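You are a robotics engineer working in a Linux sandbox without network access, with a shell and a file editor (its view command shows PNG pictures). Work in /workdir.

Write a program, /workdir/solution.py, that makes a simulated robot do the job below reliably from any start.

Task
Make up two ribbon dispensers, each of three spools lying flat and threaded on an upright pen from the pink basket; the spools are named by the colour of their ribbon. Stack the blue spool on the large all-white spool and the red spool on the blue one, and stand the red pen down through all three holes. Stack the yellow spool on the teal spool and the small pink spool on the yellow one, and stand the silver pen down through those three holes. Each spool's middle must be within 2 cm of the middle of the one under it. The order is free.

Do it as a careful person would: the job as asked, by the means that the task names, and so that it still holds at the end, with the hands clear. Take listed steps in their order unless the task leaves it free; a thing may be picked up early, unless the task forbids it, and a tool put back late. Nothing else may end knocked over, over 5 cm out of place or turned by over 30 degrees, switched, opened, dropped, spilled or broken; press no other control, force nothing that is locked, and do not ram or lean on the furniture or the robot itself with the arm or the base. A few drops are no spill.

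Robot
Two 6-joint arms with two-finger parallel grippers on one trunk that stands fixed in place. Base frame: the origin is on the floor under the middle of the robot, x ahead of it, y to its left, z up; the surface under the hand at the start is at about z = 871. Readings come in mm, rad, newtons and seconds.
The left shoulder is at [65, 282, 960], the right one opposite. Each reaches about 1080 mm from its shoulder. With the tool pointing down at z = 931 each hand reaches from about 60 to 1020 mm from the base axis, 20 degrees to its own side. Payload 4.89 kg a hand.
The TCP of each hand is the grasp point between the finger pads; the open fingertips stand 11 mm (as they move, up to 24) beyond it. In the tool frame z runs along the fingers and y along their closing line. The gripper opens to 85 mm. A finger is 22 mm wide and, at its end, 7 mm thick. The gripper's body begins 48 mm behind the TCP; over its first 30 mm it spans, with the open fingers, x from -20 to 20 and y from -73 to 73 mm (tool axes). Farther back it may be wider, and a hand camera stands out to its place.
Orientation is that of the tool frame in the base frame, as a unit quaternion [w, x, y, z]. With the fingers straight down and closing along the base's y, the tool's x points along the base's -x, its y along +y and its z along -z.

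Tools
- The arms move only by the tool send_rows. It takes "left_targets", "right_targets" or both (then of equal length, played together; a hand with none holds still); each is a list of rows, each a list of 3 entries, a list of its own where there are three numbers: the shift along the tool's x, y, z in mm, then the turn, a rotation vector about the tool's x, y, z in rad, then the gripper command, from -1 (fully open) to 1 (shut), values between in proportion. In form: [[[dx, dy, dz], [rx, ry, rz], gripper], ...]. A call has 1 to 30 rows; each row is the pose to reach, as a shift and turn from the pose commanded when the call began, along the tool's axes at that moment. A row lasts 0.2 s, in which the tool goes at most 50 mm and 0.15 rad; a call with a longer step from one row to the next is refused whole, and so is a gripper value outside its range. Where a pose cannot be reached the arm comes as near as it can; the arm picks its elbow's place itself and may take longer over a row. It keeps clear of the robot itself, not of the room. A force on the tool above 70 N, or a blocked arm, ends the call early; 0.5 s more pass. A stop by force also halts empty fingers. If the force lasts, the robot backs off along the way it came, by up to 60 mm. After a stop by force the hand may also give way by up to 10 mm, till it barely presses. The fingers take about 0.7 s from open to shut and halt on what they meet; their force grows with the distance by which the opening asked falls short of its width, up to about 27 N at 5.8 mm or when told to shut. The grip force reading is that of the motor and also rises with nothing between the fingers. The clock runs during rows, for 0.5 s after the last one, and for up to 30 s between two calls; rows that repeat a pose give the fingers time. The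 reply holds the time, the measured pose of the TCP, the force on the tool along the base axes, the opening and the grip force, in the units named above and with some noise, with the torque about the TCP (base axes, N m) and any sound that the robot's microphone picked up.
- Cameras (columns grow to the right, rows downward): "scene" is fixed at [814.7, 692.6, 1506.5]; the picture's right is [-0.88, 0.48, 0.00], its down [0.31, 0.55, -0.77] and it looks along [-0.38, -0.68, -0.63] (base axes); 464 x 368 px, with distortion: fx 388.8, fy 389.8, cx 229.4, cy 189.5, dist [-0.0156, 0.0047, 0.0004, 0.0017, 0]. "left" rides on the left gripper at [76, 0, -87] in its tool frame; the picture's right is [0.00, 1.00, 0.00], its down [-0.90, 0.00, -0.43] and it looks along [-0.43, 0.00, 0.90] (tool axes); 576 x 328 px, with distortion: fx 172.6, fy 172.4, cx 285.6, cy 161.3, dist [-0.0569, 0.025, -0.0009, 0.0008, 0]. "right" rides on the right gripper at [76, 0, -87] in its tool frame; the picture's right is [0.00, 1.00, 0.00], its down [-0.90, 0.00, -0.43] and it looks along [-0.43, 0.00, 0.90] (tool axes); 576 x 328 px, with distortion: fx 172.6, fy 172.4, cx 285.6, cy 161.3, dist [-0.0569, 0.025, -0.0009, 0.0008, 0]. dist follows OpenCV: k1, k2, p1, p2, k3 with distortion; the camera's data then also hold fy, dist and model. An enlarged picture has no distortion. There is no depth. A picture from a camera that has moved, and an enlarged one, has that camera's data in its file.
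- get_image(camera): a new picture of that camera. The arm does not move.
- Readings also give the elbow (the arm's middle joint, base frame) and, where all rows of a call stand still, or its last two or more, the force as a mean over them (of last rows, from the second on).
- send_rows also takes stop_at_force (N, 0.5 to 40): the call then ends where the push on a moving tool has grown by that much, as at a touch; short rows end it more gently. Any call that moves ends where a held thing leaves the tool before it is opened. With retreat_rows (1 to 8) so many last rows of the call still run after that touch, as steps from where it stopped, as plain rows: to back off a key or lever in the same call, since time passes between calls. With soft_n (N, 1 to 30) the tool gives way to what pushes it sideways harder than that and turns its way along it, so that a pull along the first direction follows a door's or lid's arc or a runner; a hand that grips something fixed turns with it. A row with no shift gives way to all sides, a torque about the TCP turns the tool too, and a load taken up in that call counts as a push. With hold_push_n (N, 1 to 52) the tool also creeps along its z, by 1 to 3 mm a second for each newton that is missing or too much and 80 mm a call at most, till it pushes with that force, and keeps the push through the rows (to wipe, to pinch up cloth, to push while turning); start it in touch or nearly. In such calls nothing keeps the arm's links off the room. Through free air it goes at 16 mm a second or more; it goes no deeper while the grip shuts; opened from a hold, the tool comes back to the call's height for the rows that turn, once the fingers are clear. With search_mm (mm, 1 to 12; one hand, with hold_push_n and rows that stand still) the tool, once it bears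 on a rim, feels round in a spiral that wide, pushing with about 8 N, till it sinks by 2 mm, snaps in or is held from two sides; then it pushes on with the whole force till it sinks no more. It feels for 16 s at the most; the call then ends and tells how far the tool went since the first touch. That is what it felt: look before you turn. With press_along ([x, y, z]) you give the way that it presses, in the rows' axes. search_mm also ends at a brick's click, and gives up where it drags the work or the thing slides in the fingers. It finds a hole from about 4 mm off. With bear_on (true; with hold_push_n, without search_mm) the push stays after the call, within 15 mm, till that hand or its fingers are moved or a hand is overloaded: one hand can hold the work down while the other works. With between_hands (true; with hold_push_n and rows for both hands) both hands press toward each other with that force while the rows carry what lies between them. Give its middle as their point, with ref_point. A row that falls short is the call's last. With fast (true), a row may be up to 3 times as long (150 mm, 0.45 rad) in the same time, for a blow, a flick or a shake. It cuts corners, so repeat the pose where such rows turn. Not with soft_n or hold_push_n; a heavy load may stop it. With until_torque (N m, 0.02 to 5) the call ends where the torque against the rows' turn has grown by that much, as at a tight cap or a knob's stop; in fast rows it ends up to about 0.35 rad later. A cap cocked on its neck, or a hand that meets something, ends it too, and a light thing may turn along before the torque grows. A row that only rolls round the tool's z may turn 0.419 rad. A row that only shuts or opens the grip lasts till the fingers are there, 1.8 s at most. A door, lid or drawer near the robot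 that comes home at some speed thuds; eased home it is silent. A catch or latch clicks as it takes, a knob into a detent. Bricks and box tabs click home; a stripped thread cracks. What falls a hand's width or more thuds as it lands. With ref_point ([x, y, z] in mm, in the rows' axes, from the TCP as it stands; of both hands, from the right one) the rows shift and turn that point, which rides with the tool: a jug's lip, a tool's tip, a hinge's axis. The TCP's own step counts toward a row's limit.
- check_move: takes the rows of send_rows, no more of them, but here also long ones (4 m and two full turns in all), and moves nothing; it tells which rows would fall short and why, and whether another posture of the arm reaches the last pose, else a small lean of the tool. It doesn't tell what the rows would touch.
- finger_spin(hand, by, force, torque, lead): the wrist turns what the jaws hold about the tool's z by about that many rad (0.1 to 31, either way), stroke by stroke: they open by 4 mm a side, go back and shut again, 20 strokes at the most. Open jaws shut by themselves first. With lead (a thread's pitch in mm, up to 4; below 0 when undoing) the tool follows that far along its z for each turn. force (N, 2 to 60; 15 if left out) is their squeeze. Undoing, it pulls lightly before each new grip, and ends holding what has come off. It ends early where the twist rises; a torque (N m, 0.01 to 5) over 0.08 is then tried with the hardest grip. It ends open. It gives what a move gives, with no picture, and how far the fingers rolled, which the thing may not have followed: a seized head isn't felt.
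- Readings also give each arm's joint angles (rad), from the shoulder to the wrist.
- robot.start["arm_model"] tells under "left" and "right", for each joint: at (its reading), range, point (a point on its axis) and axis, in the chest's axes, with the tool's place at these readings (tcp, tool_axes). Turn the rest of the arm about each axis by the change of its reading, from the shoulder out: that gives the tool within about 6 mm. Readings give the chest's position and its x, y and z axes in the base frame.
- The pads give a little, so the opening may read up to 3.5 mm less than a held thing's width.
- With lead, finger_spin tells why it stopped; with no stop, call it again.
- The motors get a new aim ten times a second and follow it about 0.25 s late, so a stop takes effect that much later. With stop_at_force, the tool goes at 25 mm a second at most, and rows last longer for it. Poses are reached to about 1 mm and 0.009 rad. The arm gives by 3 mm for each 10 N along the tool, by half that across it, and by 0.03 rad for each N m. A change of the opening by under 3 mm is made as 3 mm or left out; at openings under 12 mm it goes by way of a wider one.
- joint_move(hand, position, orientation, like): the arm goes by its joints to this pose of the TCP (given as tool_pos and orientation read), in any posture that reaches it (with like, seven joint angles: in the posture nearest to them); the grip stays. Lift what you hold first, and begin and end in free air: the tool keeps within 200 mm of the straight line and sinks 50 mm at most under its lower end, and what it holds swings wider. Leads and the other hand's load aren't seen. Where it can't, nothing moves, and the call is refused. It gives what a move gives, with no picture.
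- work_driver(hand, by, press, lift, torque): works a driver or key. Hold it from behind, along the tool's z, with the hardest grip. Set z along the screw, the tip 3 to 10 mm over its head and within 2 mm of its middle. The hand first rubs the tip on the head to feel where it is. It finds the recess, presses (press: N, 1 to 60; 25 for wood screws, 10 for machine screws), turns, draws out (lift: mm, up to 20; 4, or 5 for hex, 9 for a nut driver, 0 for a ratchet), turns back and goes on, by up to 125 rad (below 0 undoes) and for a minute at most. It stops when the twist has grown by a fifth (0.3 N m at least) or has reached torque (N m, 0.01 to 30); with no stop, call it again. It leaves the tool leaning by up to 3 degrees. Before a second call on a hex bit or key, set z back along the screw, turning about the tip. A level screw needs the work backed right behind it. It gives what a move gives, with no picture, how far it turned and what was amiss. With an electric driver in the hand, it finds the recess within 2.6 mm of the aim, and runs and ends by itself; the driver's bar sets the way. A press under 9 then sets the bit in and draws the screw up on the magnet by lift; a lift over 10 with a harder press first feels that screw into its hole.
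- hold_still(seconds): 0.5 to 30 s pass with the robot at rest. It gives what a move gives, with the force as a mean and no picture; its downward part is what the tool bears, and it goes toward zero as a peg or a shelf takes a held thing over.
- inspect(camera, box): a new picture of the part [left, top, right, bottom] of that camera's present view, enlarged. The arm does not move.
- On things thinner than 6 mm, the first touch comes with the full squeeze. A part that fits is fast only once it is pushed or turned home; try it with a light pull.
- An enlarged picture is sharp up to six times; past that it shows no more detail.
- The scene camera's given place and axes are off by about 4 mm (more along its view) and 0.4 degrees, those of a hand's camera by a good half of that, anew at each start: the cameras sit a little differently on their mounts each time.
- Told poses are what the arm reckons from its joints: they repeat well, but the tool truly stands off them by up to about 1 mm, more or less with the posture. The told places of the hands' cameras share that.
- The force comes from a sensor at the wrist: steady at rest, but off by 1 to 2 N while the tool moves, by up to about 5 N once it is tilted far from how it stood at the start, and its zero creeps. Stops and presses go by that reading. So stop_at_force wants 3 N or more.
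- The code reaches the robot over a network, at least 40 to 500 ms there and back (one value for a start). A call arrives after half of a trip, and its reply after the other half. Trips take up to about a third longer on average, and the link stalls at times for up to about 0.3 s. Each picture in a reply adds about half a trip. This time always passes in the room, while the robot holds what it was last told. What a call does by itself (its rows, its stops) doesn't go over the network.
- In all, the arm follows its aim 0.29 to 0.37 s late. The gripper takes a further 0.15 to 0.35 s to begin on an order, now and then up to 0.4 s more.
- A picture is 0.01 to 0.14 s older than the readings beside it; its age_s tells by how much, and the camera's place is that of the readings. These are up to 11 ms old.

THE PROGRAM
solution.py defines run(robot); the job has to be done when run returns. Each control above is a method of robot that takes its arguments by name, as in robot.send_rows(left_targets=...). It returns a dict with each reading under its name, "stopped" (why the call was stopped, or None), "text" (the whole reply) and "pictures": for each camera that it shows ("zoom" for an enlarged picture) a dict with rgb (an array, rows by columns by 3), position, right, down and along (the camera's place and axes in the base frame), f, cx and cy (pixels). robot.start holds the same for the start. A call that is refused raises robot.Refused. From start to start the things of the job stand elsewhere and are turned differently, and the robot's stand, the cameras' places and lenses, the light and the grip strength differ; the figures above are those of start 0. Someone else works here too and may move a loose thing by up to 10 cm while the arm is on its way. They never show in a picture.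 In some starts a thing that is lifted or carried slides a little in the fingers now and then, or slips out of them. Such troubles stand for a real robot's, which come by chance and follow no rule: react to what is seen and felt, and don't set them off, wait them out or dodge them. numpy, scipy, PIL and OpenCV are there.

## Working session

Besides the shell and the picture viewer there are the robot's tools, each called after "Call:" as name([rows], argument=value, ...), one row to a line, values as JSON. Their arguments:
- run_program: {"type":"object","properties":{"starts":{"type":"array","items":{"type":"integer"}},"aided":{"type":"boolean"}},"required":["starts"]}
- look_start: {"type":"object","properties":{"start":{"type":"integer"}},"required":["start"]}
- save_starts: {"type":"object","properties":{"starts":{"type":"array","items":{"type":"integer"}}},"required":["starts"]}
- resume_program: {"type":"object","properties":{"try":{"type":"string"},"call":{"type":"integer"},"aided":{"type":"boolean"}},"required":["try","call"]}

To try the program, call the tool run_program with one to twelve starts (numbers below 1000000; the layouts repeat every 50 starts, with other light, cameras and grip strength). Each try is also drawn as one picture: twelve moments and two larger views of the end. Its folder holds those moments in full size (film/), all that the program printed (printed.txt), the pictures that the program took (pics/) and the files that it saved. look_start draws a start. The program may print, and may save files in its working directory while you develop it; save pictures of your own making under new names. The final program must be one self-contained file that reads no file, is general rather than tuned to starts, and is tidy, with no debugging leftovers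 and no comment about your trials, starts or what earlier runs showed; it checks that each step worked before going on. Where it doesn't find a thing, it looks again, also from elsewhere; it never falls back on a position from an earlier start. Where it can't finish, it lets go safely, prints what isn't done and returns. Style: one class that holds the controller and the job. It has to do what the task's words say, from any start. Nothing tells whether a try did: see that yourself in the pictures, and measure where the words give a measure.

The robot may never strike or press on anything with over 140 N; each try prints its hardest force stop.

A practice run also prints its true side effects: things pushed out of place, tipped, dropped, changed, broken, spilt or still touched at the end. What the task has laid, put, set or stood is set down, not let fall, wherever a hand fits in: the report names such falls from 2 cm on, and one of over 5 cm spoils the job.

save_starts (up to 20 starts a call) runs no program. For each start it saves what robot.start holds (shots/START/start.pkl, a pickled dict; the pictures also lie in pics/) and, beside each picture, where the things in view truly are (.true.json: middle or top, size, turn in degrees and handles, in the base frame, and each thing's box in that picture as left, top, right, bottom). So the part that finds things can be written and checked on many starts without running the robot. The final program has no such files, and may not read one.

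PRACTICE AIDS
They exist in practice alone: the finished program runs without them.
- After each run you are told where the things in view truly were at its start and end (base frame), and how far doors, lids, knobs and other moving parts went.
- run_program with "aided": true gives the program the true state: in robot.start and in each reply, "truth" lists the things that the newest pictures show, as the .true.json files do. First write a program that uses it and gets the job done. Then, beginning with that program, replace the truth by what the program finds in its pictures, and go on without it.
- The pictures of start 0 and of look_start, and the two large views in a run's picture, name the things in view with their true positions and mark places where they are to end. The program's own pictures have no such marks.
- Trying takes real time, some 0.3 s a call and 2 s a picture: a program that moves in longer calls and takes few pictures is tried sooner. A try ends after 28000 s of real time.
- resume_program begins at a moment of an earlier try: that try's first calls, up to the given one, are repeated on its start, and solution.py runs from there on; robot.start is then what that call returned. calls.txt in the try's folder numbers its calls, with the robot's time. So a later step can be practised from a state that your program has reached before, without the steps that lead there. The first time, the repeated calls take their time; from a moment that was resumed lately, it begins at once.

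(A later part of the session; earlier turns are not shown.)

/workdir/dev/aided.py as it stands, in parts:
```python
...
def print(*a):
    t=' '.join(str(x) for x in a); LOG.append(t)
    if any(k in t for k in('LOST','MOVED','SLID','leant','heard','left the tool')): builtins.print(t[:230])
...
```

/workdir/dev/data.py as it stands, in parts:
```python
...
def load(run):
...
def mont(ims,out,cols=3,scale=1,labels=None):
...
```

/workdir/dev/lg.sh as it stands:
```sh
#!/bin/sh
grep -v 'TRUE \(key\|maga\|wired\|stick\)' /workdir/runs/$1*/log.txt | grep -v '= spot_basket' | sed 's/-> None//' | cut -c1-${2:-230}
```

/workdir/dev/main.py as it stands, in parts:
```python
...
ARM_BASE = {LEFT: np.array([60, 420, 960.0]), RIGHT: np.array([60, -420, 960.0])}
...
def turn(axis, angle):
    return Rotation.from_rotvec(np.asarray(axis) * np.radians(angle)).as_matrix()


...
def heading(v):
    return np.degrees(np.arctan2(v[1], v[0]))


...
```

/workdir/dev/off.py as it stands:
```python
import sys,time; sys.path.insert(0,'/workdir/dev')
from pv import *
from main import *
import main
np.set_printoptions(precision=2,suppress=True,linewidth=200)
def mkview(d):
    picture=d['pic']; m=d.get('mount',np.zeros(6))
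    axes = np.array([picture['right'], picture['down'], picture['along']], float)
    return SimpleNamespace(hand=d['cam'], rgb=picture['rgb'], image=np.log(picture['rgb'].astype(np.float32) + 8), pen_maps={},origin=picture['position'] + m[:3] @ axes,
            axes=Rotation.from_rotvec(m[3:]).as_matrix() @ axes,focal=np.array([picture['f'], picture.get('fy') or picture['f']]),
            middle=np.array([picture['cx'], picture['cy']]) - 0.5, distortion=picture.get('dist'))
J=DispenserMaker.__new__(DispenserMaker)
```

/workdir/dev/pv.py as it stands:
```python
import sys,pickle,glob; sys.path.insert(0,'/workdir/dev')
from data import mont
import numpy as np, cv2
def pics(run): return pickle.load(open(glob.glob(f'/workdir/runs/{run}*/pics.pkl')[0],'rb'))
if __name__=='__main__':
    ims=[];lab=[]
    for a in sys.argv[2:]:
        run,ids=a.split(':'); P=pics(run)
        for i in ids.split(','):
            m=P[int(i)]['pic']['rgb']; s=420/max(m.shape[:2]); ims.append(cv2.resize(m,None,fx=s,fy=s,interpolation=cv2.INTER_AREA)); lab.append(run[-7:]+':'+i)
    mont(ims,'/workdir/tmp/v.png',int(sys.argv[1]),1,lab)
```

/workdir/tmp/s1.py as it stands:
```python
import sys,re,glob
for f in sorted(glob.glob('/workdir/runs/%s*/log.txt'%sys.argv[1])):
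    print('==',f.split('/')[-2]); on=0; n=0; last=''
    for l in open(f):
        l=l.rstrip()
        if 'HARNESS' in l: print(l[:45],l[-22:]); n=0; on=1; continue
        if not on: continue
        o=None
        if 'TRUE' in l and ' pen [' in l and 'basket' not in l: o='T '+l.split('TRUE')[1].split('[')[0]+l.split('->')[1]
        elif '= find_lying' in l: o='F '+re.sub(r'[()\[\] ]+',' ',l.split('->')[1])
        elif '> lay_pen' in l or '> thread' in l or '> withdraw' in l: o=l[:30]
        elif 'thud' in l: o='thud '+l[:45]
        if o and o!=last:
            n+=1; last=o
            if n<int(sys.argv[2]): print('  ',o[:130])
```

```bash
cd /workdir; dev/py tmp/s1.py 012 7 | cut -c1-150
```

```text
== 012_start25
#156 307.7 l [692.2, -103.6, 1121.5] F [-0.2, NESS let go of red pen
   T  red pen  [640.0, -142.0, 875.0] tilt 90 yaw -149.0
   F  680.04, -204.67, 874.89 , -0.52, 0.85, -0. 'ERR', 0.67, 1.17, -0.24 , 'tilt 90.1', 90, 'az 122' 
   F  679.95, -204.91, 874.84 , -0.52, 0.85, -0. 'ERR', 0.63, 0.96, -0.18 , 'tilt 90.0', 90, 'az 122' 
   F  680.78, -204.75, 875.25 , -0.53, 0.85, -0. 'ERR', 0.39, 0.07, 0.18 , 'tilt 90.1', 90, 'az 122' 
   T  red pen  [645.0, -139.0, 875.0] tilt 90 yaw -150.0
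   F  683.3 , -203.76, 874.18 , -0.51, 0.86, 0. 'ERR', 0.4 , -0.04, -0.67 , 'tilt 89.9', 90, 'az 120' 
== 012_start26
#122 242.8 l [803.9, -12.1, 1142.0] F [-1.5,  S let go of silver pen
   T  silver pen  [847.0, -26.0, 875.0] tilt 90 yaw -40.0
   F  676.9 , -65.95, 888.43 , -0.1 , -0.99, 0.01 'ERR', -178.59, -124.52, 14.07 , 'tilt 89.6', 90, 'az -96' 
   F  728.81, -293.56, 928.08 , -0.92, -0.21, -0.33 'ERR', -196.45, -285.62, 25.28 , 'tilt 109.1', 90, 'az -167' 
   > withdraw
   T  red pen  [746.0, -223.0, 941.0] tilt 31 yaw -99.0
#201 424.8 l [743.4, -214.7, 1113.8] F [-1.3, NESS let go of red pen
   > thread red pen
   T  red pen  [711.0, -158.0, 875.0] tilt 90 yaw -40.0
   F  659.37, -218.72, 877.19 , 0.65, 0.76, -0.02 'ERR', -2.93, -3.7 , 0.6 , 'tilt 91.2', 90, 'az 49' 
   F  659.91, -218.43, 876.34 , 0.65, 0.76, -0.02 'ERR', -2.54, -3.28, 0.19 , 'tilt 90.9', 90, 'az 50' 
   F  659.73, -218.23, 876.63 , 0.65, 0.76, -0.02 'ERR', -2.61, -3.18, 0.3 , 'tilt 91.0', 90, 'az 50' 
   F  762.02, -99.19, 872.68 , -0.65, -0.76, 0.03 'ERR', 2.15, 1.95, -0.34 , 'tilt 88.5', 90, 'az -131' 
== 012_start27
#113 218.6 l [850.3, 41.3, 1140.7] F [-0.7, 0 S let go of silver pen
   T  silver pen  [882.0, 59.0, 877.0] tilt 89 yaw 165.0
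   F  675.33, -68.72, 892.29 , 0.61, 0.79, 0. 'ERR', -154.82, -60.36, 15.42 , 'tilt 89.9', 89, 'az 52' 
   F  676.43, -68.6 , 888.42 , -0.11, -0.99, 0.03 'ERR', -214.75, -212.07, 13.63 , 'tilt 88.5', 89, 'az -96' 
   F  725.01, -294.22, 930.32 , -0.91, -0.23, -0.33 'ERR', -234.69, -372.89, 25.04 , 'tilt 109.4', 89, 'az -166' 
   > withdraw
   T  red pen  [746.0, -223.0, 941.0] tilt 31 yaw -99.0
#213 449.4 l [732.2, 117.5, 1117.9] F [-0.4,  NESS let go of red pen
   T  red pen  [789.0, 85.0, 884.0] tilt 83 yaw 153.0
   F  735.29, 34.87, 880.13 , 0.73, 0.68, 0.08 'ERR', 0.75, 1.06, 2.31 , 'tilt 85.3', 83, 'az 43' 
   >> lay_pen left red pen
   thud #236 505.7 l [729.6, 124.2, 1112.7] F [0.1, 0
   > withdraw
== 012_start28
#119 229.0 l [640.6, -303.0, 1085.1] F [0.9,  S let go of silver pen
   > thread silver pen
   T  silver pen  [640.0, -357.0, 952.0] tilt 28 yaw -154.0
   > thread silver pen
   T  silver pen  [760.0, 81.0, 1072.0] tilt 0 yaw -143.0
   T  silver pen  [760.0, 82.0, 956.0] tilt 0 yaw -142.0
   T  red pen  [646.0, -326.0, 941.0] tilt 31 yaw -100.0
#180 371.1 l [643.3, 156.9, 1116.7] F [0.8, 0 NESS let go of red pen
   T  red pen  [699.0, 123.0, 875.0] tilt 90 yaw -47.0
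   F  645.21, 72.73, 875.19 , 0.73, 0.68, -0.02 'ERR', 0.91, 1.04, -0.95 , 'tilt 90.9', 90, 'az 43' 
   >> lay_pen left red pen
   T  red pen  [512.0, 169.0, 875.0] tilt 90 yaw -7.0
   F  502.34, 95.67, 875.34 , 0.12, 0.99, 0. 'ERR', -0.71, 1.13, 0.43 , 'tilt 89.9', 90, 'az 83' 
   > thread red pen
== 012_start29
#123 280.1 l [783.2, 46.7, 1139.4] F [0.5, -0 S let go of silver pen
   T  silver pen  [796.0, 55.0, 908.0] tilt 67 yaw -28.0
   F  737.04, 28.63, 896.11 , -0.61, -0.79, -0.01 'ERR', -110.84, -93.69, -12.48 , 'tilt 90.4', 67, 'az -128' 
   F  776.57, -23.46, 874.53 , 0.21, 0.9 , 0.38 'ERR', -1.47, -1.77, -1.52 , 'tilt 67.9', 67, 'az 77' 
   >> lay_pen right silver pen
   thud #168 409.2 r [734.3, 93.7, 1164.0] F [0.4, -1
   T  silver pen  [692.0, 58.0, 878.0] tilt 92 yaw -70.0
#285 732.2 l [703.0, 107.5, 1117.6] F [0.6, - NESS let go of red pen
   T  red pen  [698.0, 81.0, 883.0] tilt 96 yaw -158.0
   F  726.03, 11.87, 890.41 , -0.38, 0.92, -0.1 'ERR', -0.61, -0.21, 0.02 , 'tilt 95.7', 96, 'az 113' 
   T  silver pen  [684.0, 52.0, 878.0] tilt 90 yaw -69.0
   T  red pen  [687.0, 73.0, 883.0] tilt 97 yaw -152.0
   F  708.44, 1.7 , 892.45 , -0.29, 0.95, -0.11 'ERR', -0.33, -0.04, 0.87 , 'tilt 96.6', 97, 'az 107' 
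   >> lay_pen left red pen
== 012_start52
#113 212.3 l [733.8, -2.8, 1140.7] F [-0.6, - S let go of silver pen
   T  silver pen  [799.0, -9.0, 877.0] tilt 91 yaw 140.0
   F  744.51, -75.05, 878.1 , 0.64, 0.77, -0.02 'ERR', -0.2 , -0.68, -0.85 , 'tilt 91.3', 91, 'az 50' 
   >> lay_pen right silver pen
   T  silver pen  [536.0, 181.0, 875.0] tilt 90 yaw 14.0
   F  518.89, 269.12, 872.56 , 0.24, -0.97, -0. 'ERR', 3.44, 5.64, -2.54 , 'tilt 90.1', 90, 'az -76' 
   >> lay_pen left silver pen
#350 717.5 l [651.4, -325.2, 1125.3] F [-0.7, NESS let go of red pen
   > thread red pen
   T  red pen  [679.0, -358.0, 940.0] tilt 33 yaw -128.0
   F  633.12, -390.5 , 934.98 , -0.93, -0.18, -0.32 'ERR', -21.05, -672.96, 33.19 , 'tilt 108.4', 90, 'az -169' 
   F  574.3 , -171.83, 890.44 , -0.09, -1. , -0.02 'ERR', -8.18, -523.49, 14.01 , 'tilt 91.0', 90, 'az -95' 
   F  496.09, -417.03, 888.97 , 0.93, 0.18, 0.31 'ERR', 0.37, -668.74, 40.52 , 'tilt 71.8', 90, 'az 11' 
   F  499.68, -417.97, 887.99 , 0.93, 0.18, 0.32 'ERR', 3.7 , -669.37, 40.13 , 'tilt 71.4', 90, 'az 11' 
== 012_start53
#113 237.2 l [815.3, -41.2, 1142.4] F [-1.2,  S let go of silver pen
   T  silver pen  [875.0, -15.0, 877.0] tilt 89 yaw 177.0
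   F  865.9 , -105.66, 870.14 , 0.05, 1. , 0.07 'ERR', -4.76, -5.96, -1.32 , 'tilt 86.3', 89, 'az 87' 
   > withdraw
   T  red pen  [746.0, -273.0, 941.0] tilt 31 yaw -95.0
   > thread red pen
#159 347.0 l [732.3, -26.2, 1117.4] F [-0.7,  NESS let go of red pen
   T  red pen  [655.0, 13.0, 883.0] tilt 96 yaw -177.0
   F  670.86, -60.51, 889.19 , -0.22, 0.97, -0.09 'ERR', -0.38, -0.6 , -0.63 , 'tilt 95.2', 96, 'az 103' 
   > thread red pen
   T  red pen  [729.0, 191.0, 1053.0] tilt 1 yaw 129.0
   T  red pen  [729.0, 188.0, 946.0] tilt 2 yaw 129.0
   F  867. , -106.74, 867.36 , 0.01, 0.99, 0.15 'ERR', -6.76, -7.68, 2.9 , 'tilt 81.5', 89, 'az 89' 
== 012_start54
#113 231.7 l [771.7, 175.4, 1140.6] F [0.7, - S let go of silver pen
   T  silver pen  [846.0, 203.0, 875.0] tilt 90 yaw -40.0
   F  655.85, -331.92, 947.18 , -1. , 0.07, 0.01 'ERR', -274.93, -528.86, 72.92 , 'tilt 89.5', 90, 'az 176' 
   > withdraw
   T  red pen  [647.0, -223.0, 942.0] tilt 31 yaw -113.0
   > thread red pen
#178 383.3 l [627.9, 193.1, 1116.7] F [0.7, - NESS let go of red pen
   T  red pen  [592.0, 178.0, 875.0] tilt 90 yaw -140.0
   F  639.83, 121.78, 876.28 , -0.65, 0.76, -0.01 'ERR', -0.55, 1.08, 0.22 , 'tilt 90.8', 90, 'az 130' 
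   F  639.72, 121.44, 875.64 , -0.64, 0.76, -0.01 'ERR', -0.58, 0.81, -0.06 , 'tilt 90.5', 90, 'az 130' 
   > withdraw
   F  694.95, -190.89, 873.91 , -1. , -0.01, 0. 'ERR', -236.05, -394.44, -1.03 , 'tilt 90.0', 90, 'az -180' 
   > withdraw
== 012_start55
#113 222.7 l [865.2, 161.6, 1140.2] F [-1.5,  S let go of silver pen
   T  silver pen  [828.0, 131.0, 875.0] tilt 90 yaw -154.0
   F  676.17, -115.76, 887.37 , -0.12, -0.99, 0.04 'ERR', -162.08, -331.07, 15.81 , 'tilt 87.7', 90, 'az -97' 
   F  675.86, -117.62, 887.28 , -0.12, -0.99, 0.05 'ERR', -162.44, -332.9 , 16.14 , 'tilt 87.4', 90, 'az -97' 
   F  676.32, -115.98, 888.49 , -0.12, -0.99, 0.03 'ERR', -161.99, -331.3 , 16.19 , 'tilt 88.2', 90, 'az -97' 
   F  676.17, -116.15, 888.71 , -0.12, -0.99, 0.02 'ERR', -161.74, -331.55, 15.41 , 'tilt 88.9', 90, 'az -97' 
   F  792.95, 37.69, 896.39 , -0.61, -0.79, -0.03 'ERR', -87.06, -160.49, 19.06 , 'tilt 91.6', 90, 'az -128' 
#439 915.4 l [744.8, -267.6, 1116.7] F [-0.7, NESS let go of red pen
   > thread red pen
   T  red pen  [740.0, -185.0, 888.0] tilt 80 yaw -88.0
   F  810.36, -205.72, 874.79 , -0.94, 0.29, 0.17 'ERR', -0.28, 0.96, -0.39 , 'tilt 80.2', 80, 'az 163' 
   >> lay_pen right red pen
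   T  red pen  [635.0, 160.0, 875.0] tilt 90 yaw 20.0
   F  610.21, 230.96, 874.29 , 0.33, -0.94, 0. 'ERR', 0.27, 0.27, -0.43 , 'tilt 89.8', 90, 'az -70' 
== 012_start56
#121 219.5 l [827.2, 75.7, 1139.9] F [-1.6, 0 S let go of silver pen
   T  silver pen  [878.0, 105.0, 877.0] tilt 92 yaw -31.0
   F  923.39, 187.01, 875.3 , -0.51, -0.86, 0.07 'ERR', 1.8 , 9.26, 3.96 , 'tilt 86.2', 92, 'az -121' 
   > withdraw
   T  red pen  [746.0, -223.0, 941.0] tilt 31 yaw -59.0
   > thread red pen
#167 319.6 l [739.1, 19.1, 1120.8] F [-0.7, 0 NESS let go of red pen
   T  red pen  [696.0, 21.0, 891.0] tilt 102 yaw -135.0
   F  719.33, -46.6 , 905.07 , -0.32, 0.93, -0.19 'ERR', -0.35, 2.04, -0.55 , 'tilt 101.2', 102, 'az 109' 
   F  718.43, -48.07, 904.02 , -0.31, 0.94, -0.17 'ERR', 0.34, 1.1 , 0.03 , 'tilt 100.0', 102, 'az 108' 
   >> lay_pen left red pen
   T  red pen  [621.0, 273.0, 875.0] tilt 90 yaw -176.0
   F  626.47, 198.69, 874.32 , -0.07, 1. , 0. 'ERR', 0.05, 0.49, -0.5 , 'tilt 89.9', 90, 'az 94' 
== 012_start57
#111 234.6 l [693.2, -203.6, 1086.1] F [-0.4, S let go of silver pen
   > thread silver pen
   T  silver pen  [691.0, -256.0, 952.0] tilt 28 yaw -109.0
   > thread silver pen
   T  silver pen  [846.0, 186.0, 1072.0] tilt 0 yaw -80.0
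   T  silver pen  [847.0, 186.0, 956.0] tilt 0 yaw -80.0
   T  red pen  [696.0, -224.0, 942.0] tilt 31 yaw -113.0
#173 388.6 l [675.0, 241.2, 1114.6] F [0.0, - NESS let go of red pen
   T  red pen  [766.0, 198.0, 875.0] tilt 90 yaw 112.0
   F  696.49, 170.06, 875.1 , 0.93, 0.38, 0.01 'ERR', -0.09, 0.43, 0.67 , 'tilt 89.6', 90, 'az 22' 
   >> lay_pen left red pen
   T  red pen  [630.0, 344.0, 875.0] tilt 90 yaw 123.0
   F  566.68, 303.21, 873.99 , 0.84, 0.54, 0. 'ERR', -0.38, 0. , -0.94 , 'tilt 89.9', 90, 'az 33' 
   > thread red pen
== 012_start58
#113 206.9 l [766.0, -71.9, 1141.1] F [-0.9,  S let go of silver pen
   T  silver pen  [823.0, -75.0, 876.0] tilt 89 yaw -22.0
   F  859.15, 4.5 , 883.67 , -0.34, -0.93, -0.1 'ERR', 6.91, 0.14, -0.78 , 'tilt 95.7', 89, 'az -110' 
   >> lay_pen right silver pen
   thud #137 265.6 r [749.6, -18.0, 1117.0] F [1.0, -
   T  silver pen  [678.0, 61.0, 875.0] tilt 90 yaw 137.0
   F  635.38, -156.45, 891.36 , 0.61, 0.79, 0.02 'ERR', 9.17, -150.06, 17.66 , 'tilt 89.1', 90, 'az 52' 
#342 714.0 l [681.5, -4.7, 1117.2] F [0.0, 0. NESS let go of red pen
   T  red pen  [586.0, 20.0, 875.0] tilt 90 yaw 31.0
   F  541.71, 89.43, 876.24 , 0.53, -0.85, -0.01 'ERR', -4.34, 5.96, 0.35 , 'tilt 90.7', 90, 'az -58' 
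   >> lay_pen left red pen
   T  red pen  [628.0, 266.0, 875.0] tilt 90 yaw 100.0
   F  547.85, 250.49, 877.83 , 0.98, 0.19, -0.03 'ERR', -6.51, -1.45, 0.84 , 'tilt 91.5', 90, 'az 11' 
   > thread red pen
```

```bash
cd /workdir; sh dev/lg.sh 012_start27 200 | awk '/^#213 /,/^#245 /' | grep -v "pic \|best_bar" | head -70; echo ======; sh dev/lg.sh 012_start54 200 | awk '/^#178 /,/^#215 /' | grep -v "pic \|best_bar" | head -60
```

```text
#213 449.4 l [732.2, 117.5, 1117.9] F [-0.4, 0.0, -1.0] w 0.0 rows 23  HARNESS let go of red pen 
   = insert -> ((([ 57.75,   0.  , 123.72]), ([-0.46, -0.  , -0.89])), False) 
#214 450.7 l [732.2, 117.5, 1117.9] F [-0.5, 0.0, -0.8] w 30.0 rows 1   
#215 452.9 l [707.4, 130.3, 1170.6] F [0.6, 0.2, -1.0] w 30.0 rows 7   
#216 455.9 l [480.4, 400.1, 1180.3] F [0.5, -0.1, 0.5] w 30.0 rows 11   
> pick_up_pen red pen
>> find_lying red pen
#217 459.1 l [710.1, 111.6, 1143.3] F [0.3, 0.2, 0.7] w 30.0 rows 12   
      TRUE red pen [746.0, -223.0, 941.0] -> [789.0, 85.0, 884.0] tilt 83 yaw 153.0
#219 461.9 l [755.0, 213.1, 1126.7] F [0.6, -1.0, -0.6] w 30.0 rows 9   
#221 465.7 l [640.6, 132.7, 1126.9] F [0.6, 0.3, -0.4] w 30.0 rows 14   
   = spot_lying red pen [737.62 115.26 874.8 ] 200 -> (([736.2 ,  33.5 , 874.18]), ([0.71, 0.69, 0.14])) 
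#223 472.3 l [727.7, 96.2, 1103.0] F [0.6, -0.1, 1.5] w 30.0 rows 9   
#225 475.0 l [801.7, 157.4, 1094.1] F [-0.1, -0.8, -0.5] w 30.0 rows 9   
#227 478.8 l [717.5, 98.2, 1094.3] F [0.9, 0.5, -0.4] w 30.0 rows 14   
   = spot_lying red pen [789.25  85.49 884.54] 30 -> (([735.29,  34.87, 880.13]), ([0.73, 0.68, 0.08])) 
   = find_lying -> (([735.29,  34.87, 880.13]), ([0.73, 0.68, 0.08])) ('ERR', ([0.75, 1.06, 2.31]), 'tilt 85.3', 83, 'az 43')
#229 485.8 l [796.7, 92.3, 1129.4] F [0.7, -0.3, 0.6] w 25.9 rows 18   
#230 493.4 l [796.5, 92.7, 957.0] F [0.6, 0.1, 1.3] w 25.9 rows 5 8  
   = sideways_error left red pen [742.55  41.7  880.95] [840.59 133.83 892.07] -> [ 0.51 -0.55 -0.  ] 
#232 496.5 l [797.1, 92.0, 906.5] F [0.5, 0.5, 0.1] w 25.9 rows 2 5  
   = feel_in left [797.07  91.91 906.88] [-0. -0. -1.] -> True 
#233 498.1 l [797.1, 92.0, 906.5] F [0.9, 0.6, 0.5] w 8.9 rows 1   
#234 501.4 l [796.8, 92.3, 1100.1] F [0.2, -0.1, -0.1] w 8.4 rows 13   
>> lay_pen left red pen
#235 504.3 l [729.6, 124.3, 1112.6] F [0.2, 0.3, 0.2] w 8.4 rows 29   
#236 505.7 l [729.6, 124.2, 1112.7] F [0.1, 0.3, 0.6] w 25.9 rows 1   ['heard: thud, thud']
#237 507.9 l [729.6, 124.2, 1172.5] F [0.5, -0.1, 0.1] w 25.9 rows 7   
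#238 508.8 l [729.6, 124.2, 1172.5] F [0.2, -0.4, 0.0] w 25.9 rows 24   
> withdraw
#239 509.8 l [728.5, 123.7, 1172.7] F [0.6, -0.3, 0.2] w 25.9 rows 24   
#240 511.2 r [410.3, -285.1, 1230.0] F [0.1, -0.1, -0.3] w 85.2 rows 3   
> stack yellow teal
> stack blue white
> stack pink yellow
> stack red blue
#241 512.2 l [727.4, 124.2, 1172.7] F [0.2, 0.6, 0.7] w 25.9 rows 24   
> withdraw
#242 513.2 l [726.5, 123.8, 1172.7] F [0.3, -0.3, 0.3] w 25.9 rows 24   
#243 514.6 r [410.3, -285.1, 1230.0] F [0.3, 0.1, 0.0] w 85.2 rows 3   
#244 515.6 l [725.6, 123.5, 1172.9] F [0.2, -0.5, 0.7] w 25.9 rows 24   
> withdraw
#245 516.5 l [724.4, 123.9, 1172.8] F [0.0, 0.4, 0.8] w 25.9 rows 24   
======
#178 383.3 l [627.9, 193.1, 1116.7] F [0.7, -1.5, 0.9] w 0.0 rows 23  HARNESS let go of red pen 
   = insert -> ((([ 57.2,  -0. , 124. ]), ([-0.45,  0.  , -0.89])), False) 
#179 384.7 l [627.9, 193.1, 1116.7] F [0.7, -1.7, 1.0] w 29.9 rows 1   
#180 386.8 l [602.9, 203.5, 1170.3] F [0.6, -0.7, 0.9] w 29.9 rows 6   
>> check red pen
#181 389.3 l [599.9, 323.2, 1156.8] F [0.5, 0.0, 1.1] w 85.3 rows 8   
      TRUE red pen [647.0, -223.0, 942.0] -> [592.0, 178.0, 875.0] tilt 90 yaw -140.0
   = fit_face red [630.87 241.66 955.  ] [0. 0. 1.] False -> (([630.65, 241.21, 955.26]), ([ 0., -0.,  1.]), (0.9166666666666666)) 
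   = note_spool red [630.65 241.21 955.26] [ 0. -0.  1.]  ('red', ([630.72, 241.02, 955.  ]), 'ERR', ([-0.28,  0.02,  0.  ]))
#183 393.0 l [544.3, 225.6, 1156.9] F [0.0, -1.0, 1.0] w 85.3 rows 12   
   = fit_face red [630.72 241.02 955.  ] [0. 0. 1.] False -> (([630.74, 241.1 , 954.98]), ([ 0., -0.,  1.]), (0.9416666666666667)) 
   = note_spool red [630.74 241.1  954.98] [ 0. -0.  1.]  ('red', ([630.72, 241.1 , 955.  ]), 'ERR', ([-0.28,  0.1 ,  0.  ]))
   = check  []
#185 396.6 l [479.7, 399.8, 1179.7] F [0.1, -0.3, 0.2] w 85.3 rows 7   
> pick_up_pen red pen
>> find_lying red pen
#186 399.5 l [650.5, 165.7, 1142.8] F [-0.7, 0.4, 0.0] w 85.3 rows 10   
#188 402.4 l [650.4, 289.3, 1127.1] F [0.5, 0.3, 0.4] w 85.3 rows 9   
#190 406.3 l [535.3, 207.3, 1126.4] F [0.6, -0.4, 0.4] w 85.3 rows 14   
   = spot_lying red pen [632.87 190.78 874.8 ] 200 -> (([639.79, 121.73, 875.74]), ([-0.64,  0.77, -0.01])) 
#192 413.5 l [611.0, 151.2, 1093.6] F [-0.6, 0.4, -0.1] w 85.3 rows 9   
#194 416.5 l [604.7, 250.1, 1084.7] F [0.6, 0.5, 0.5] w 85.3 rows 9   
#196 420.4 l [519.6, 192.1, 1085.2] F [0.4, -0.5, 0.4] w 85.3 rows 14   
   = spot_lying red pen [591.56 179.16 874.85] 30 -> (([639.83, 121.78, 876.28]), ([-0.65,  0.76, -0.01])) 
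   = find_lying -> (([639.83, 121.78, 876.28]), ([-0.65,  0.76, -0.01])) ('ERR', ([-0.55,  1.08,  0.22]), 'tilt 90.8', 90, 'az 130')
#198 426.2 l [480.0, 400.1, 1179.4] F [-0.4, 0.0, -0.2] w 85.3 rows 8   
#199 430.9 r [626.6, 136.7, 1129.5] F [0.2, -0.4, 0.3] w 26.1 rows 19   
#200 439.1 r [627.7, 136.3, 945.7] F [0.1, -0.3, 0.4] w 26.1 rows 5 8  
   = sideways_error right red pen [633.38 129.42 876.14] [546.29 232.55 874.22] -> [-0.57 -0.48  0.  ] 
#202 442.2 r [627.0, 136.2, 906.3] F [0.3, -0.7, 1.3] w 26.1 rows 2 5 stopped in row 2 (right hand): the force on the tool changed by as much as was asked; the commanded pose now l 
#203 443.6 r [627.1, 136.3, 907.4] F [0.5, -0.3, 0.3] w 26.1 rows 3   
   = feel_in right [626.82 136.03 895.75] [-0. -0. -1.] -> False 
#204 444.7 r [627.1, 136.3, 907.3] F [0.4, -0.3, 0.2] w 26.1 rows 1   
#205 446.9 r [627.0, 136.3, 966.8] F [0.4, -0.3, -0.1] w 26.1 rows 7   
> pick_up_pen red pen
>> find_lying red pen
#206 448.6 r [627.0, 136.2, 1034.7] F [0.4, -0.5, -0.3] w 26.1 rows 4   
#207 453.3 r [409.2, -284.7, 1230.0] F [0.2, -0.4, 0.0] w 26.1 rows 19   
#208 456.1 l [608.9, 153.6, 1143.2] F [-0.8, 0.5, 0.0] w 85.3 rows 10   
#210 459.1 l [608.9, 276.6, 1126.2] F [0.5, 0.0, 0.7] w 85.3 rows 9   
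#212 463.0 l [494.3, 196.4, 1127.4] F [0.3, -0.7, 0.5] w 85.3 rows 14   
   = spot_lying red pen [591.45 179.08 874.8 ] 200 -> (([640.34, 121.32, 874.75]), ([-0.64,  0.77, -0.  ])) 
#214 469.8 l [611.6, 150.3, 1093.0] F [-0.9, 0.3, 0.0] w 85.3 rows 9   
```

```bash
cd /workdir; sh dev/lg.sh 012_start25 200 | awk '/^#156 /,/^#215 /' | grep -v "pic \|best_bar" | head -70; echo ======; sh dev/lg.sh 012_start29 200 | awk '/^#155 /,/^#170 /' | grep -v "pic \|best_bar" | head -40; echo =====;  sh dev/lg.sh 012_start58 200 | awk '/^#126 /,/^#138 /' | grep -v "pic \|best_bar" | head -40
```

```text
#156 307.7 l [692.2, -103.6, 1121.5] F [-0.2, 0.5, -1.8] w 0.0 rows 23  HARNESS let go of red pen 
   = insert -> ((([ 58.09,   0.  , 123.55]), ([-0.46, -0.  , -0.89])), False) 
#157 308.9 l [692.2, -103.6, 1121.4] F [-0.3, 0.3, -1.7] w 30.0 rows 1   
#158 310.9 l [671.3, -86.5, 1175.2] F [-0.2, 0.7, -1.6] w 30.0 rows 6   
#159 314.8 l [480.9, 399.8, 1181.6] F [-0.2, 0.1, -0.4] w 30.0 rows 16   
> pick_up_pen red pen
>> find_lying red pen
#160 317.7 r [714.2, -132.0, 1143.0] F [0.7, -0.2, -0.8] w 85.0 rows 11   
      TRUE red pen [696.0, -273.0, 941.0] -> [640.0, -142.0, 875.0] tilt 90 yaw -149.0
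#162 320.3 r [679.9, -31.0, 1126.4] F [0.3, -1.3, 0.3] w 85.0 rows 9   
#164 324.0 r [599.4, -89.9, 1126.4] F [0.4, 0.4, -0.1] w 85.0 rows 14   
   = spot_lying red pen [ 696.72 -107.13  874.8 ] 200 -> (([ 679.99, -205.99,  874.05]), ([-0.52,  0.86, -0.01])) 
#166 331.8 r [660.5, -169.9, 1092.7] F [0.3, 0.0, -0.4] w 85.0 rows 9   
#168 333.2 r [660.6, -169.6, 1104.5] F [1.3, 0.0, -1.0] w 85.0 rows 3   
#169 335.7 r [654.2, -70.2, 1083.5] F [0.1, -0.9, 0.1] w 85.0 rows 9   
#171 337.1 r [653.8, -70.5, 1105.6] F [0.3, -0.6, -0.6] w 85.0 rows 3   
#172 340.6 r [570.0, -129.4, 1083.2] F [0.4, 0.2, 0.2] w 85.0 rows 14   
   = spot_lying red pen [ 641.15 -141.84  873.63] 30 -> (([ 680.04, -204.67,  874.89]), ([-0.52,  0.85, -0.  ])) 
   = find_lying -> (([ 680.04, -204.67,  874.89]), ([-0.52,  0.85, -0.  ])) ('ERR', ([ 0.67,  1.17, -0.24]), 'tilt 90.1', 90, 'az 122')
#174 345.3 r [569.7, -129.3, 1105.2] F [0.2, 0.0, -0.4] w 85.0 rows 3   
#175 347.8 r [409.8, -285.5, 1230.0] F [0.5, -0.4, -0.1] w 85.0 rows 9   
#176 351.7 l [619.0, -106.3, 1129.5] F [0.0, 0.1, 0.1] w 26.1 rows 16   
#177 359.7 l [618.2, -104.7, 944.2] F [0.5, 0.2, -0.5] w 26.1 rows 5 8  
   = sideways_error left red pen [ 674.79 -196.16  874.87] [603.93 -81.25 874.64] -> [ 0.  0. -0.] 
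#179 362.2 l [619.3, -105.8, 914.7] F [0.2, 0.8, 1.4] w 26.1 rows 2 5 stopped in row 2 (left hand): the force on the tool changed by as much as was asked; the commanded pose now li 
#180 363.5 l [619.2, -106.0, 915.5] F [0.4, 0.2, -0.1] w 26.1 rows 3   
   = feel_in left [ 619.13 -105.9   894.43] [-0. -0. -1.] -> False 
#181 364.4 l [619.2, -106.0, 915.5] F [0.5, 0.4, -0.1] w 26.1 rows 1   
#182 366.5 l [619.1, -105.5, 975.4] F [-0.3, 0.3, -0.4] w 26.1 rows 7   
#183 368.4 l [618.9, -105.6, 1115.6] F [0.1, 0.3, 0.0] w 26.1 rows 6   
#184 372.3 l [480.9, 400.8, 1178.6] F [0.1, -0.3, 0.1] w 26.1 rows 16   
> pick_up_pen red pen
>> find_lying red pen
#185 375.0 r [658.7, -165.8, 1143.5] F [0.2, 0.0, -0.3] w 85.0 rows 10   
#187 377.7 r [657.4, -43.1, 1126.7] F [0.0, -0.8, -0.5] w 85.0 rows 9   
#189 381.3 r [543.2, -123.3, 1127.3] F [0.2, 0.1, 0.1] w 85.0 rows 14   
   = spot_lying red pen [ 640.67 -140.83  874.8 ] 200 -> (([ 679.6 , -204.92,  874.25]), ([-0.52,  0.85, -0.  ])) 
#191 388.1 r [660.2, -169.5, 1093.5] F [0.6, -0.2, -0.3] w 85.0 rows 9   
#193 389.5 r [660.1, -169.5, 1104.3] F [0.7, -0.3, -0.7] w 85.0 rows 3   
#194 392.0 r [653.2, -68.7, 1083.9] F [0.4, -0.8, 0.0] w 85.0 rows 9   
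#196 393.4 r [652.9, -69.2, 1104.6] F [0.4, -0.5, -0.3] w 85.0 rows 3   
#197 396.9 r [569.7, -128.4, 1084.3] F [0.3, 0.7, 0.0] w 85.0 rows 14   
   = spot_lying red pen [ 640.68 -140.81  874.23] 30 -> (([ 679.95, -204.91,  874.84]), ([-0.52,  0.85, -0.  ])) 
   = find_lying -> (([ 679.95, -204.91,  874.84]), ([-0.52,  0.85, -0.  ])) ('ERR', ([ 0.63,  0.96, -0.18]), 'tilt 90.0', 90, 'az 122')
#199 400.7 r [569.2, -128.5, 1104.9] F [-0.2, 0.0, -0.4] w 85.0 rows 3   
#200 403.2 r [409.5, -284.7, 1230.2] F [0.3, 0.1, -0.4] w 85.0 rows 9   
#201 406.9 l [603.6, -80.2, 1129.9] F [0.2, 0.0, -0.6] w 26.1 rows 15   
#202 415.0 l [604.3, -80.7, 943.8] F [0.2, -0.1, 0.1] w 26.1 rows 5 8  
   = sideways_error left red pen [ 674.71 -196.4   874.84] [603.94 -81.44 874.8 ] -> [ 0.  0. -0.] 
#204 418.1 l [604.5, -80.5, 900.1] F [0.6, 0.2, 0.2] w 26.1 rows 2 5 stopped in row 2 (left hand): the force on the tool changed by as much as was asked; the commanded pose now li 
#205 419.4 l [604.4, -80.6, 900.9] F [-0.2, 0.5, -0.8] w 26.1 rows 3   
   = feel_in left [603.41 -80.58 894.54] [-0. -0. -1.] -> True 
#206 420.9 l [604.3, -80.5, 902.5] F [0.0, 0.6, 3.0] w 0.0 rows 1   
#207 422.4 l [604.0, -80.6, 900.7] F [0.0, -0.1, -0.2] w 26.1 rows 1   
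#208 424.4 l [604.3, -80.6, 960.5] F [0.2, -0.3, -0.7] w 26.1 rows 7   
#209 426.4 l [603.0, -81.2, 1115.4] F [-0.4, 0.6, -0.8] w 26.1 rows 6   
#210 430.1 l [481.0, 399.9, 1180.8] F [-0.2, 0.1, -0.1] w 26.1 rows 15   
> pick_up_pen red pen
>> find_lying red pen
#211 432.8 r [658.4, -166.5, 1143.8] F [0.8, -0.3, -0.4] w 85.0 rows 10   
#213 435.4 r [657.8, -43.7, 1126.8] F [0.1, -1.1, -0.3] w 85.0 rows 9   
#215 439.0 r [543.1, -123.9, 1127.4] F [0.5, 0.3, 0.0] w 85.0 rows 14   
======
#156 372.8 l [805.2, 122.5, 1116.1] F [0.3, 0.4, -0.2] w 26.0 rows 9   
#158 377.4 l [722.0, 63.6, 1116.3] F [0.2, -0.1, 0.6] w 26.0 rows 14   
   = spot_lying silver pen [792.91  50.79 906.53] 30 -> (([776.57, -23.46, 874.53]), ([0.21, 0.9 , 0.38])) 
   = find_lying -> (([776.57, -23.46, 874.53]), ([0.21, 0.9 , 0.38])) ('ERR', ([-1.47, -1.77, -1.52]), 'tilt 67.9', 67, 'az 77')
#160 384.2 l [478.8, 399.3, 1180.4] F [-0.2, -0.3, -0.1] w 26.0 rows 13   
#161 388.4 r [795.2, 55.2, 1130.8] F [0.0, -1.4, 2.1] w 26.5 rows 16   
#162 395.6 r [795.7, 55.8, 978.8] F [0.0, -1.3, 3.0] w 26.5 rows 4 8  
   = sideways_error right silver pen [778.68 -14.44 878.29] [811.44 125.41 936.56] -> [ 0.97 -0.23  0.  ] 
#164 399.3 r [796.1, 55.7, 929.2] F [-0.3, -1.0, 2.1] w 26.5 rows 2 5  
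   = feel_in right [796.14  55.7  928.91] [-0. -0. -1.] -> True 
#165 401.1 r [796.1, 55.7, 929.4] F [-0.2, -1.0, 2.3] w 7.6 rows 1   
#166 404.3 r [795.0, 55.7, 1100.0] F [0.2, -1.7, 1.9] w 7.6 rows 11   
>> lay_pen right silver pen
#167 407.6 r [734.1, 93.9, 1163.9] F [0.1, -0.8, 1.4] w 7.6 rows 30   
#168 409.2 r [734.3, 93.7, 1164.0] F [0.4, -1.2, 1.8] w 26.5 rows 1   ['heard: thud, thud']
#169 411.6 r [734.9, 93.7, 1224.4] F [-0.3, -1.4, 2.0] w 26.5 rows 7   
> pick_up_pen silver pen
>> find_lying silver pen
#170 416.9 r [409.9, -285.1, 1230.9] F [0.3, 0.5, 0.5] w 26.5 rows 21   
=====
#127 237.6 r [761.5, -59.9, 1077.8] F [-0.6, -0.4, -1.1] w 85.1 rows 14   
   = spot_lying silver pen [833.   -72.89 868.22] 30 -> (([859.15,   4.5 , 883.67]), ([-0.34, -0.93, -0.1 ])) 
   = find_lying -> (([859.15,   4.5 , 883.67]), ([-0.34, -0.93, -0.1 ])) ('ERR', ([ 6.91,  0.14, -0.78]), 'tilt 95.7', 89, 'az -110')
#129 244.3 r [821.7, -99.0, 1129.9] F [0.5, 0.1, 0.3] w 25.9 rows 15   
#130 252.5 r [821.6, -97.7, 942.4] F [0.4, -0.4, 0.0] w 25.9 rows 5 8  
   = sideways_error right silver pen [855.71  -4.84 882.67] [ 802.39 -149.56  867.26] -> [-5.16  1.89  0.  ] 
#132 255.6 r [816.0, -96.1, 895.9] F [0.5, 0.0, 1.0] w 25.9 rows 2 5 stopped in row 2 (right hand): the force on the tool changed by as much as was asked; the commanded pose now l 
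#133 256.9 r [816.1, -95.8, 897.1] F [0.7, -0.2, 0.1] w 25.9 rows 3   
   = feel_in right [816.15 -96.29 892.57] [-0. -0. -1.] -> True 
#134 258.3 r [816.1, -95.8, 897.1] F [0.3, -0.5, 0.1] w 8.8 rows 1   
#135 261.6 r [821.2, -98.9, 1099.0] F [1.1, -0.2, 0.1] w 8.8 rows 13   
>> lay_pen right silver pen
#136 264.3 r [749.5, -17.9, 1117.0] F [0.9, -0.2, -0.2] w 8.8 rows 30   
#137 265.6 r [749.6, -18.0, 1117.0] F [1.0, -0.2, -0.1] w 26.4 rows 1   ['heard: thud']
#138 267.7 r [749.3, -17.8, 1177.5] F [0.2, -0.7, -0.4] w 26.4 rows 7   
```

```bash
cd /workdir; sed -n 233,238p runs/012_start27/calls.txt | cut -c1-400; cat > tmp/e1.py <<'E'
from off import *
for run,n in(('012_start27',231),('012_start29',163),('012_start58',131)):
    P=pics(run); d=[x for x in P if x['n']==n][0]; p,R=d['pose']
    print(run,'roll at grasp',heading(turn(Z, -90 - heading(p - ARM_BASE[d['cam']])) @ R[:, 1]), 'yaw',heading(R[:,1])-90)
    nx=[x for x in P if x['n']>n][:1]
    S=pickle.load(open(glob.glob(f'/workdir/runs/{run}*/snaps.pkl')[0],'rb'))
    for k in sorted(S):
        if n<k<n+10:
            s=pickle.loads(S[k]); p,R=s['aim'][d['cam']]; print('  ',k,p,'roll',heading(turn(Z, -90 - heading(p - ARM_BASE[d['cam']])) @ R[:, 1]))
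E
dev/py tmp/e1.py; cat dev/py
```

```text
233 498.1 s send_rows
234 501.4 s send_rows
235 504.3 s send_rows
236 505.7 s send_rows
237 507.9 s send_rows
238 508.8 s send_rows
012_start27 roll at grasp -112.81770230190294 yaw -136.77802582126793
   234 [ 796.68   92.38 1100.05] roll -112.80157743104692
   238 [ 729.6  124.2 1172.5] roll -165.19546554252616
   240 [ 728.5  123.7 1172.7] roll -165.1180376380046
012_start29 roll at grasp -136.41001822233918 yaw -103.51801675497711
   166 [ 795.08   55.81 1100.  ] roll -135.98673170024705
   169 [ 734.5    93.8  1224.15] roll 175.42215624300425
012_start58 roll at grasp -132.9145408017397 yaw -109.97704132982176
   135 [ 821.26  -98.54 1099.5 ] roll -133.28163348048662
   138 [ 749.4   -17.85 1177.25] roll 174.55253529870475
#!/bin/sh
PYTHONPATH=/workdir/dev:/workdir/tmp:$PYTHONPATH exec python "$@"
```

```bash
cd /workdir; cat > tmp/e2.py <<'E'
from off import *
D=pickle.load(open('/workdir/tmp/lying.pkl','rb'))
ims=[];lab=[]
for k in (7,25,44,67,88,101,132,147,157):
    d=D[k]; v=mkview(d['G'][0]); ims.append(v.rgb); lab.append(f"{k} {d['run']} f={v.focal[0]:.0f}")
mont(ims,'/workdir/tmp/v.png',3,1,lab)
E
dev/py tmp/e2.py
```

```text
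(no output)
```

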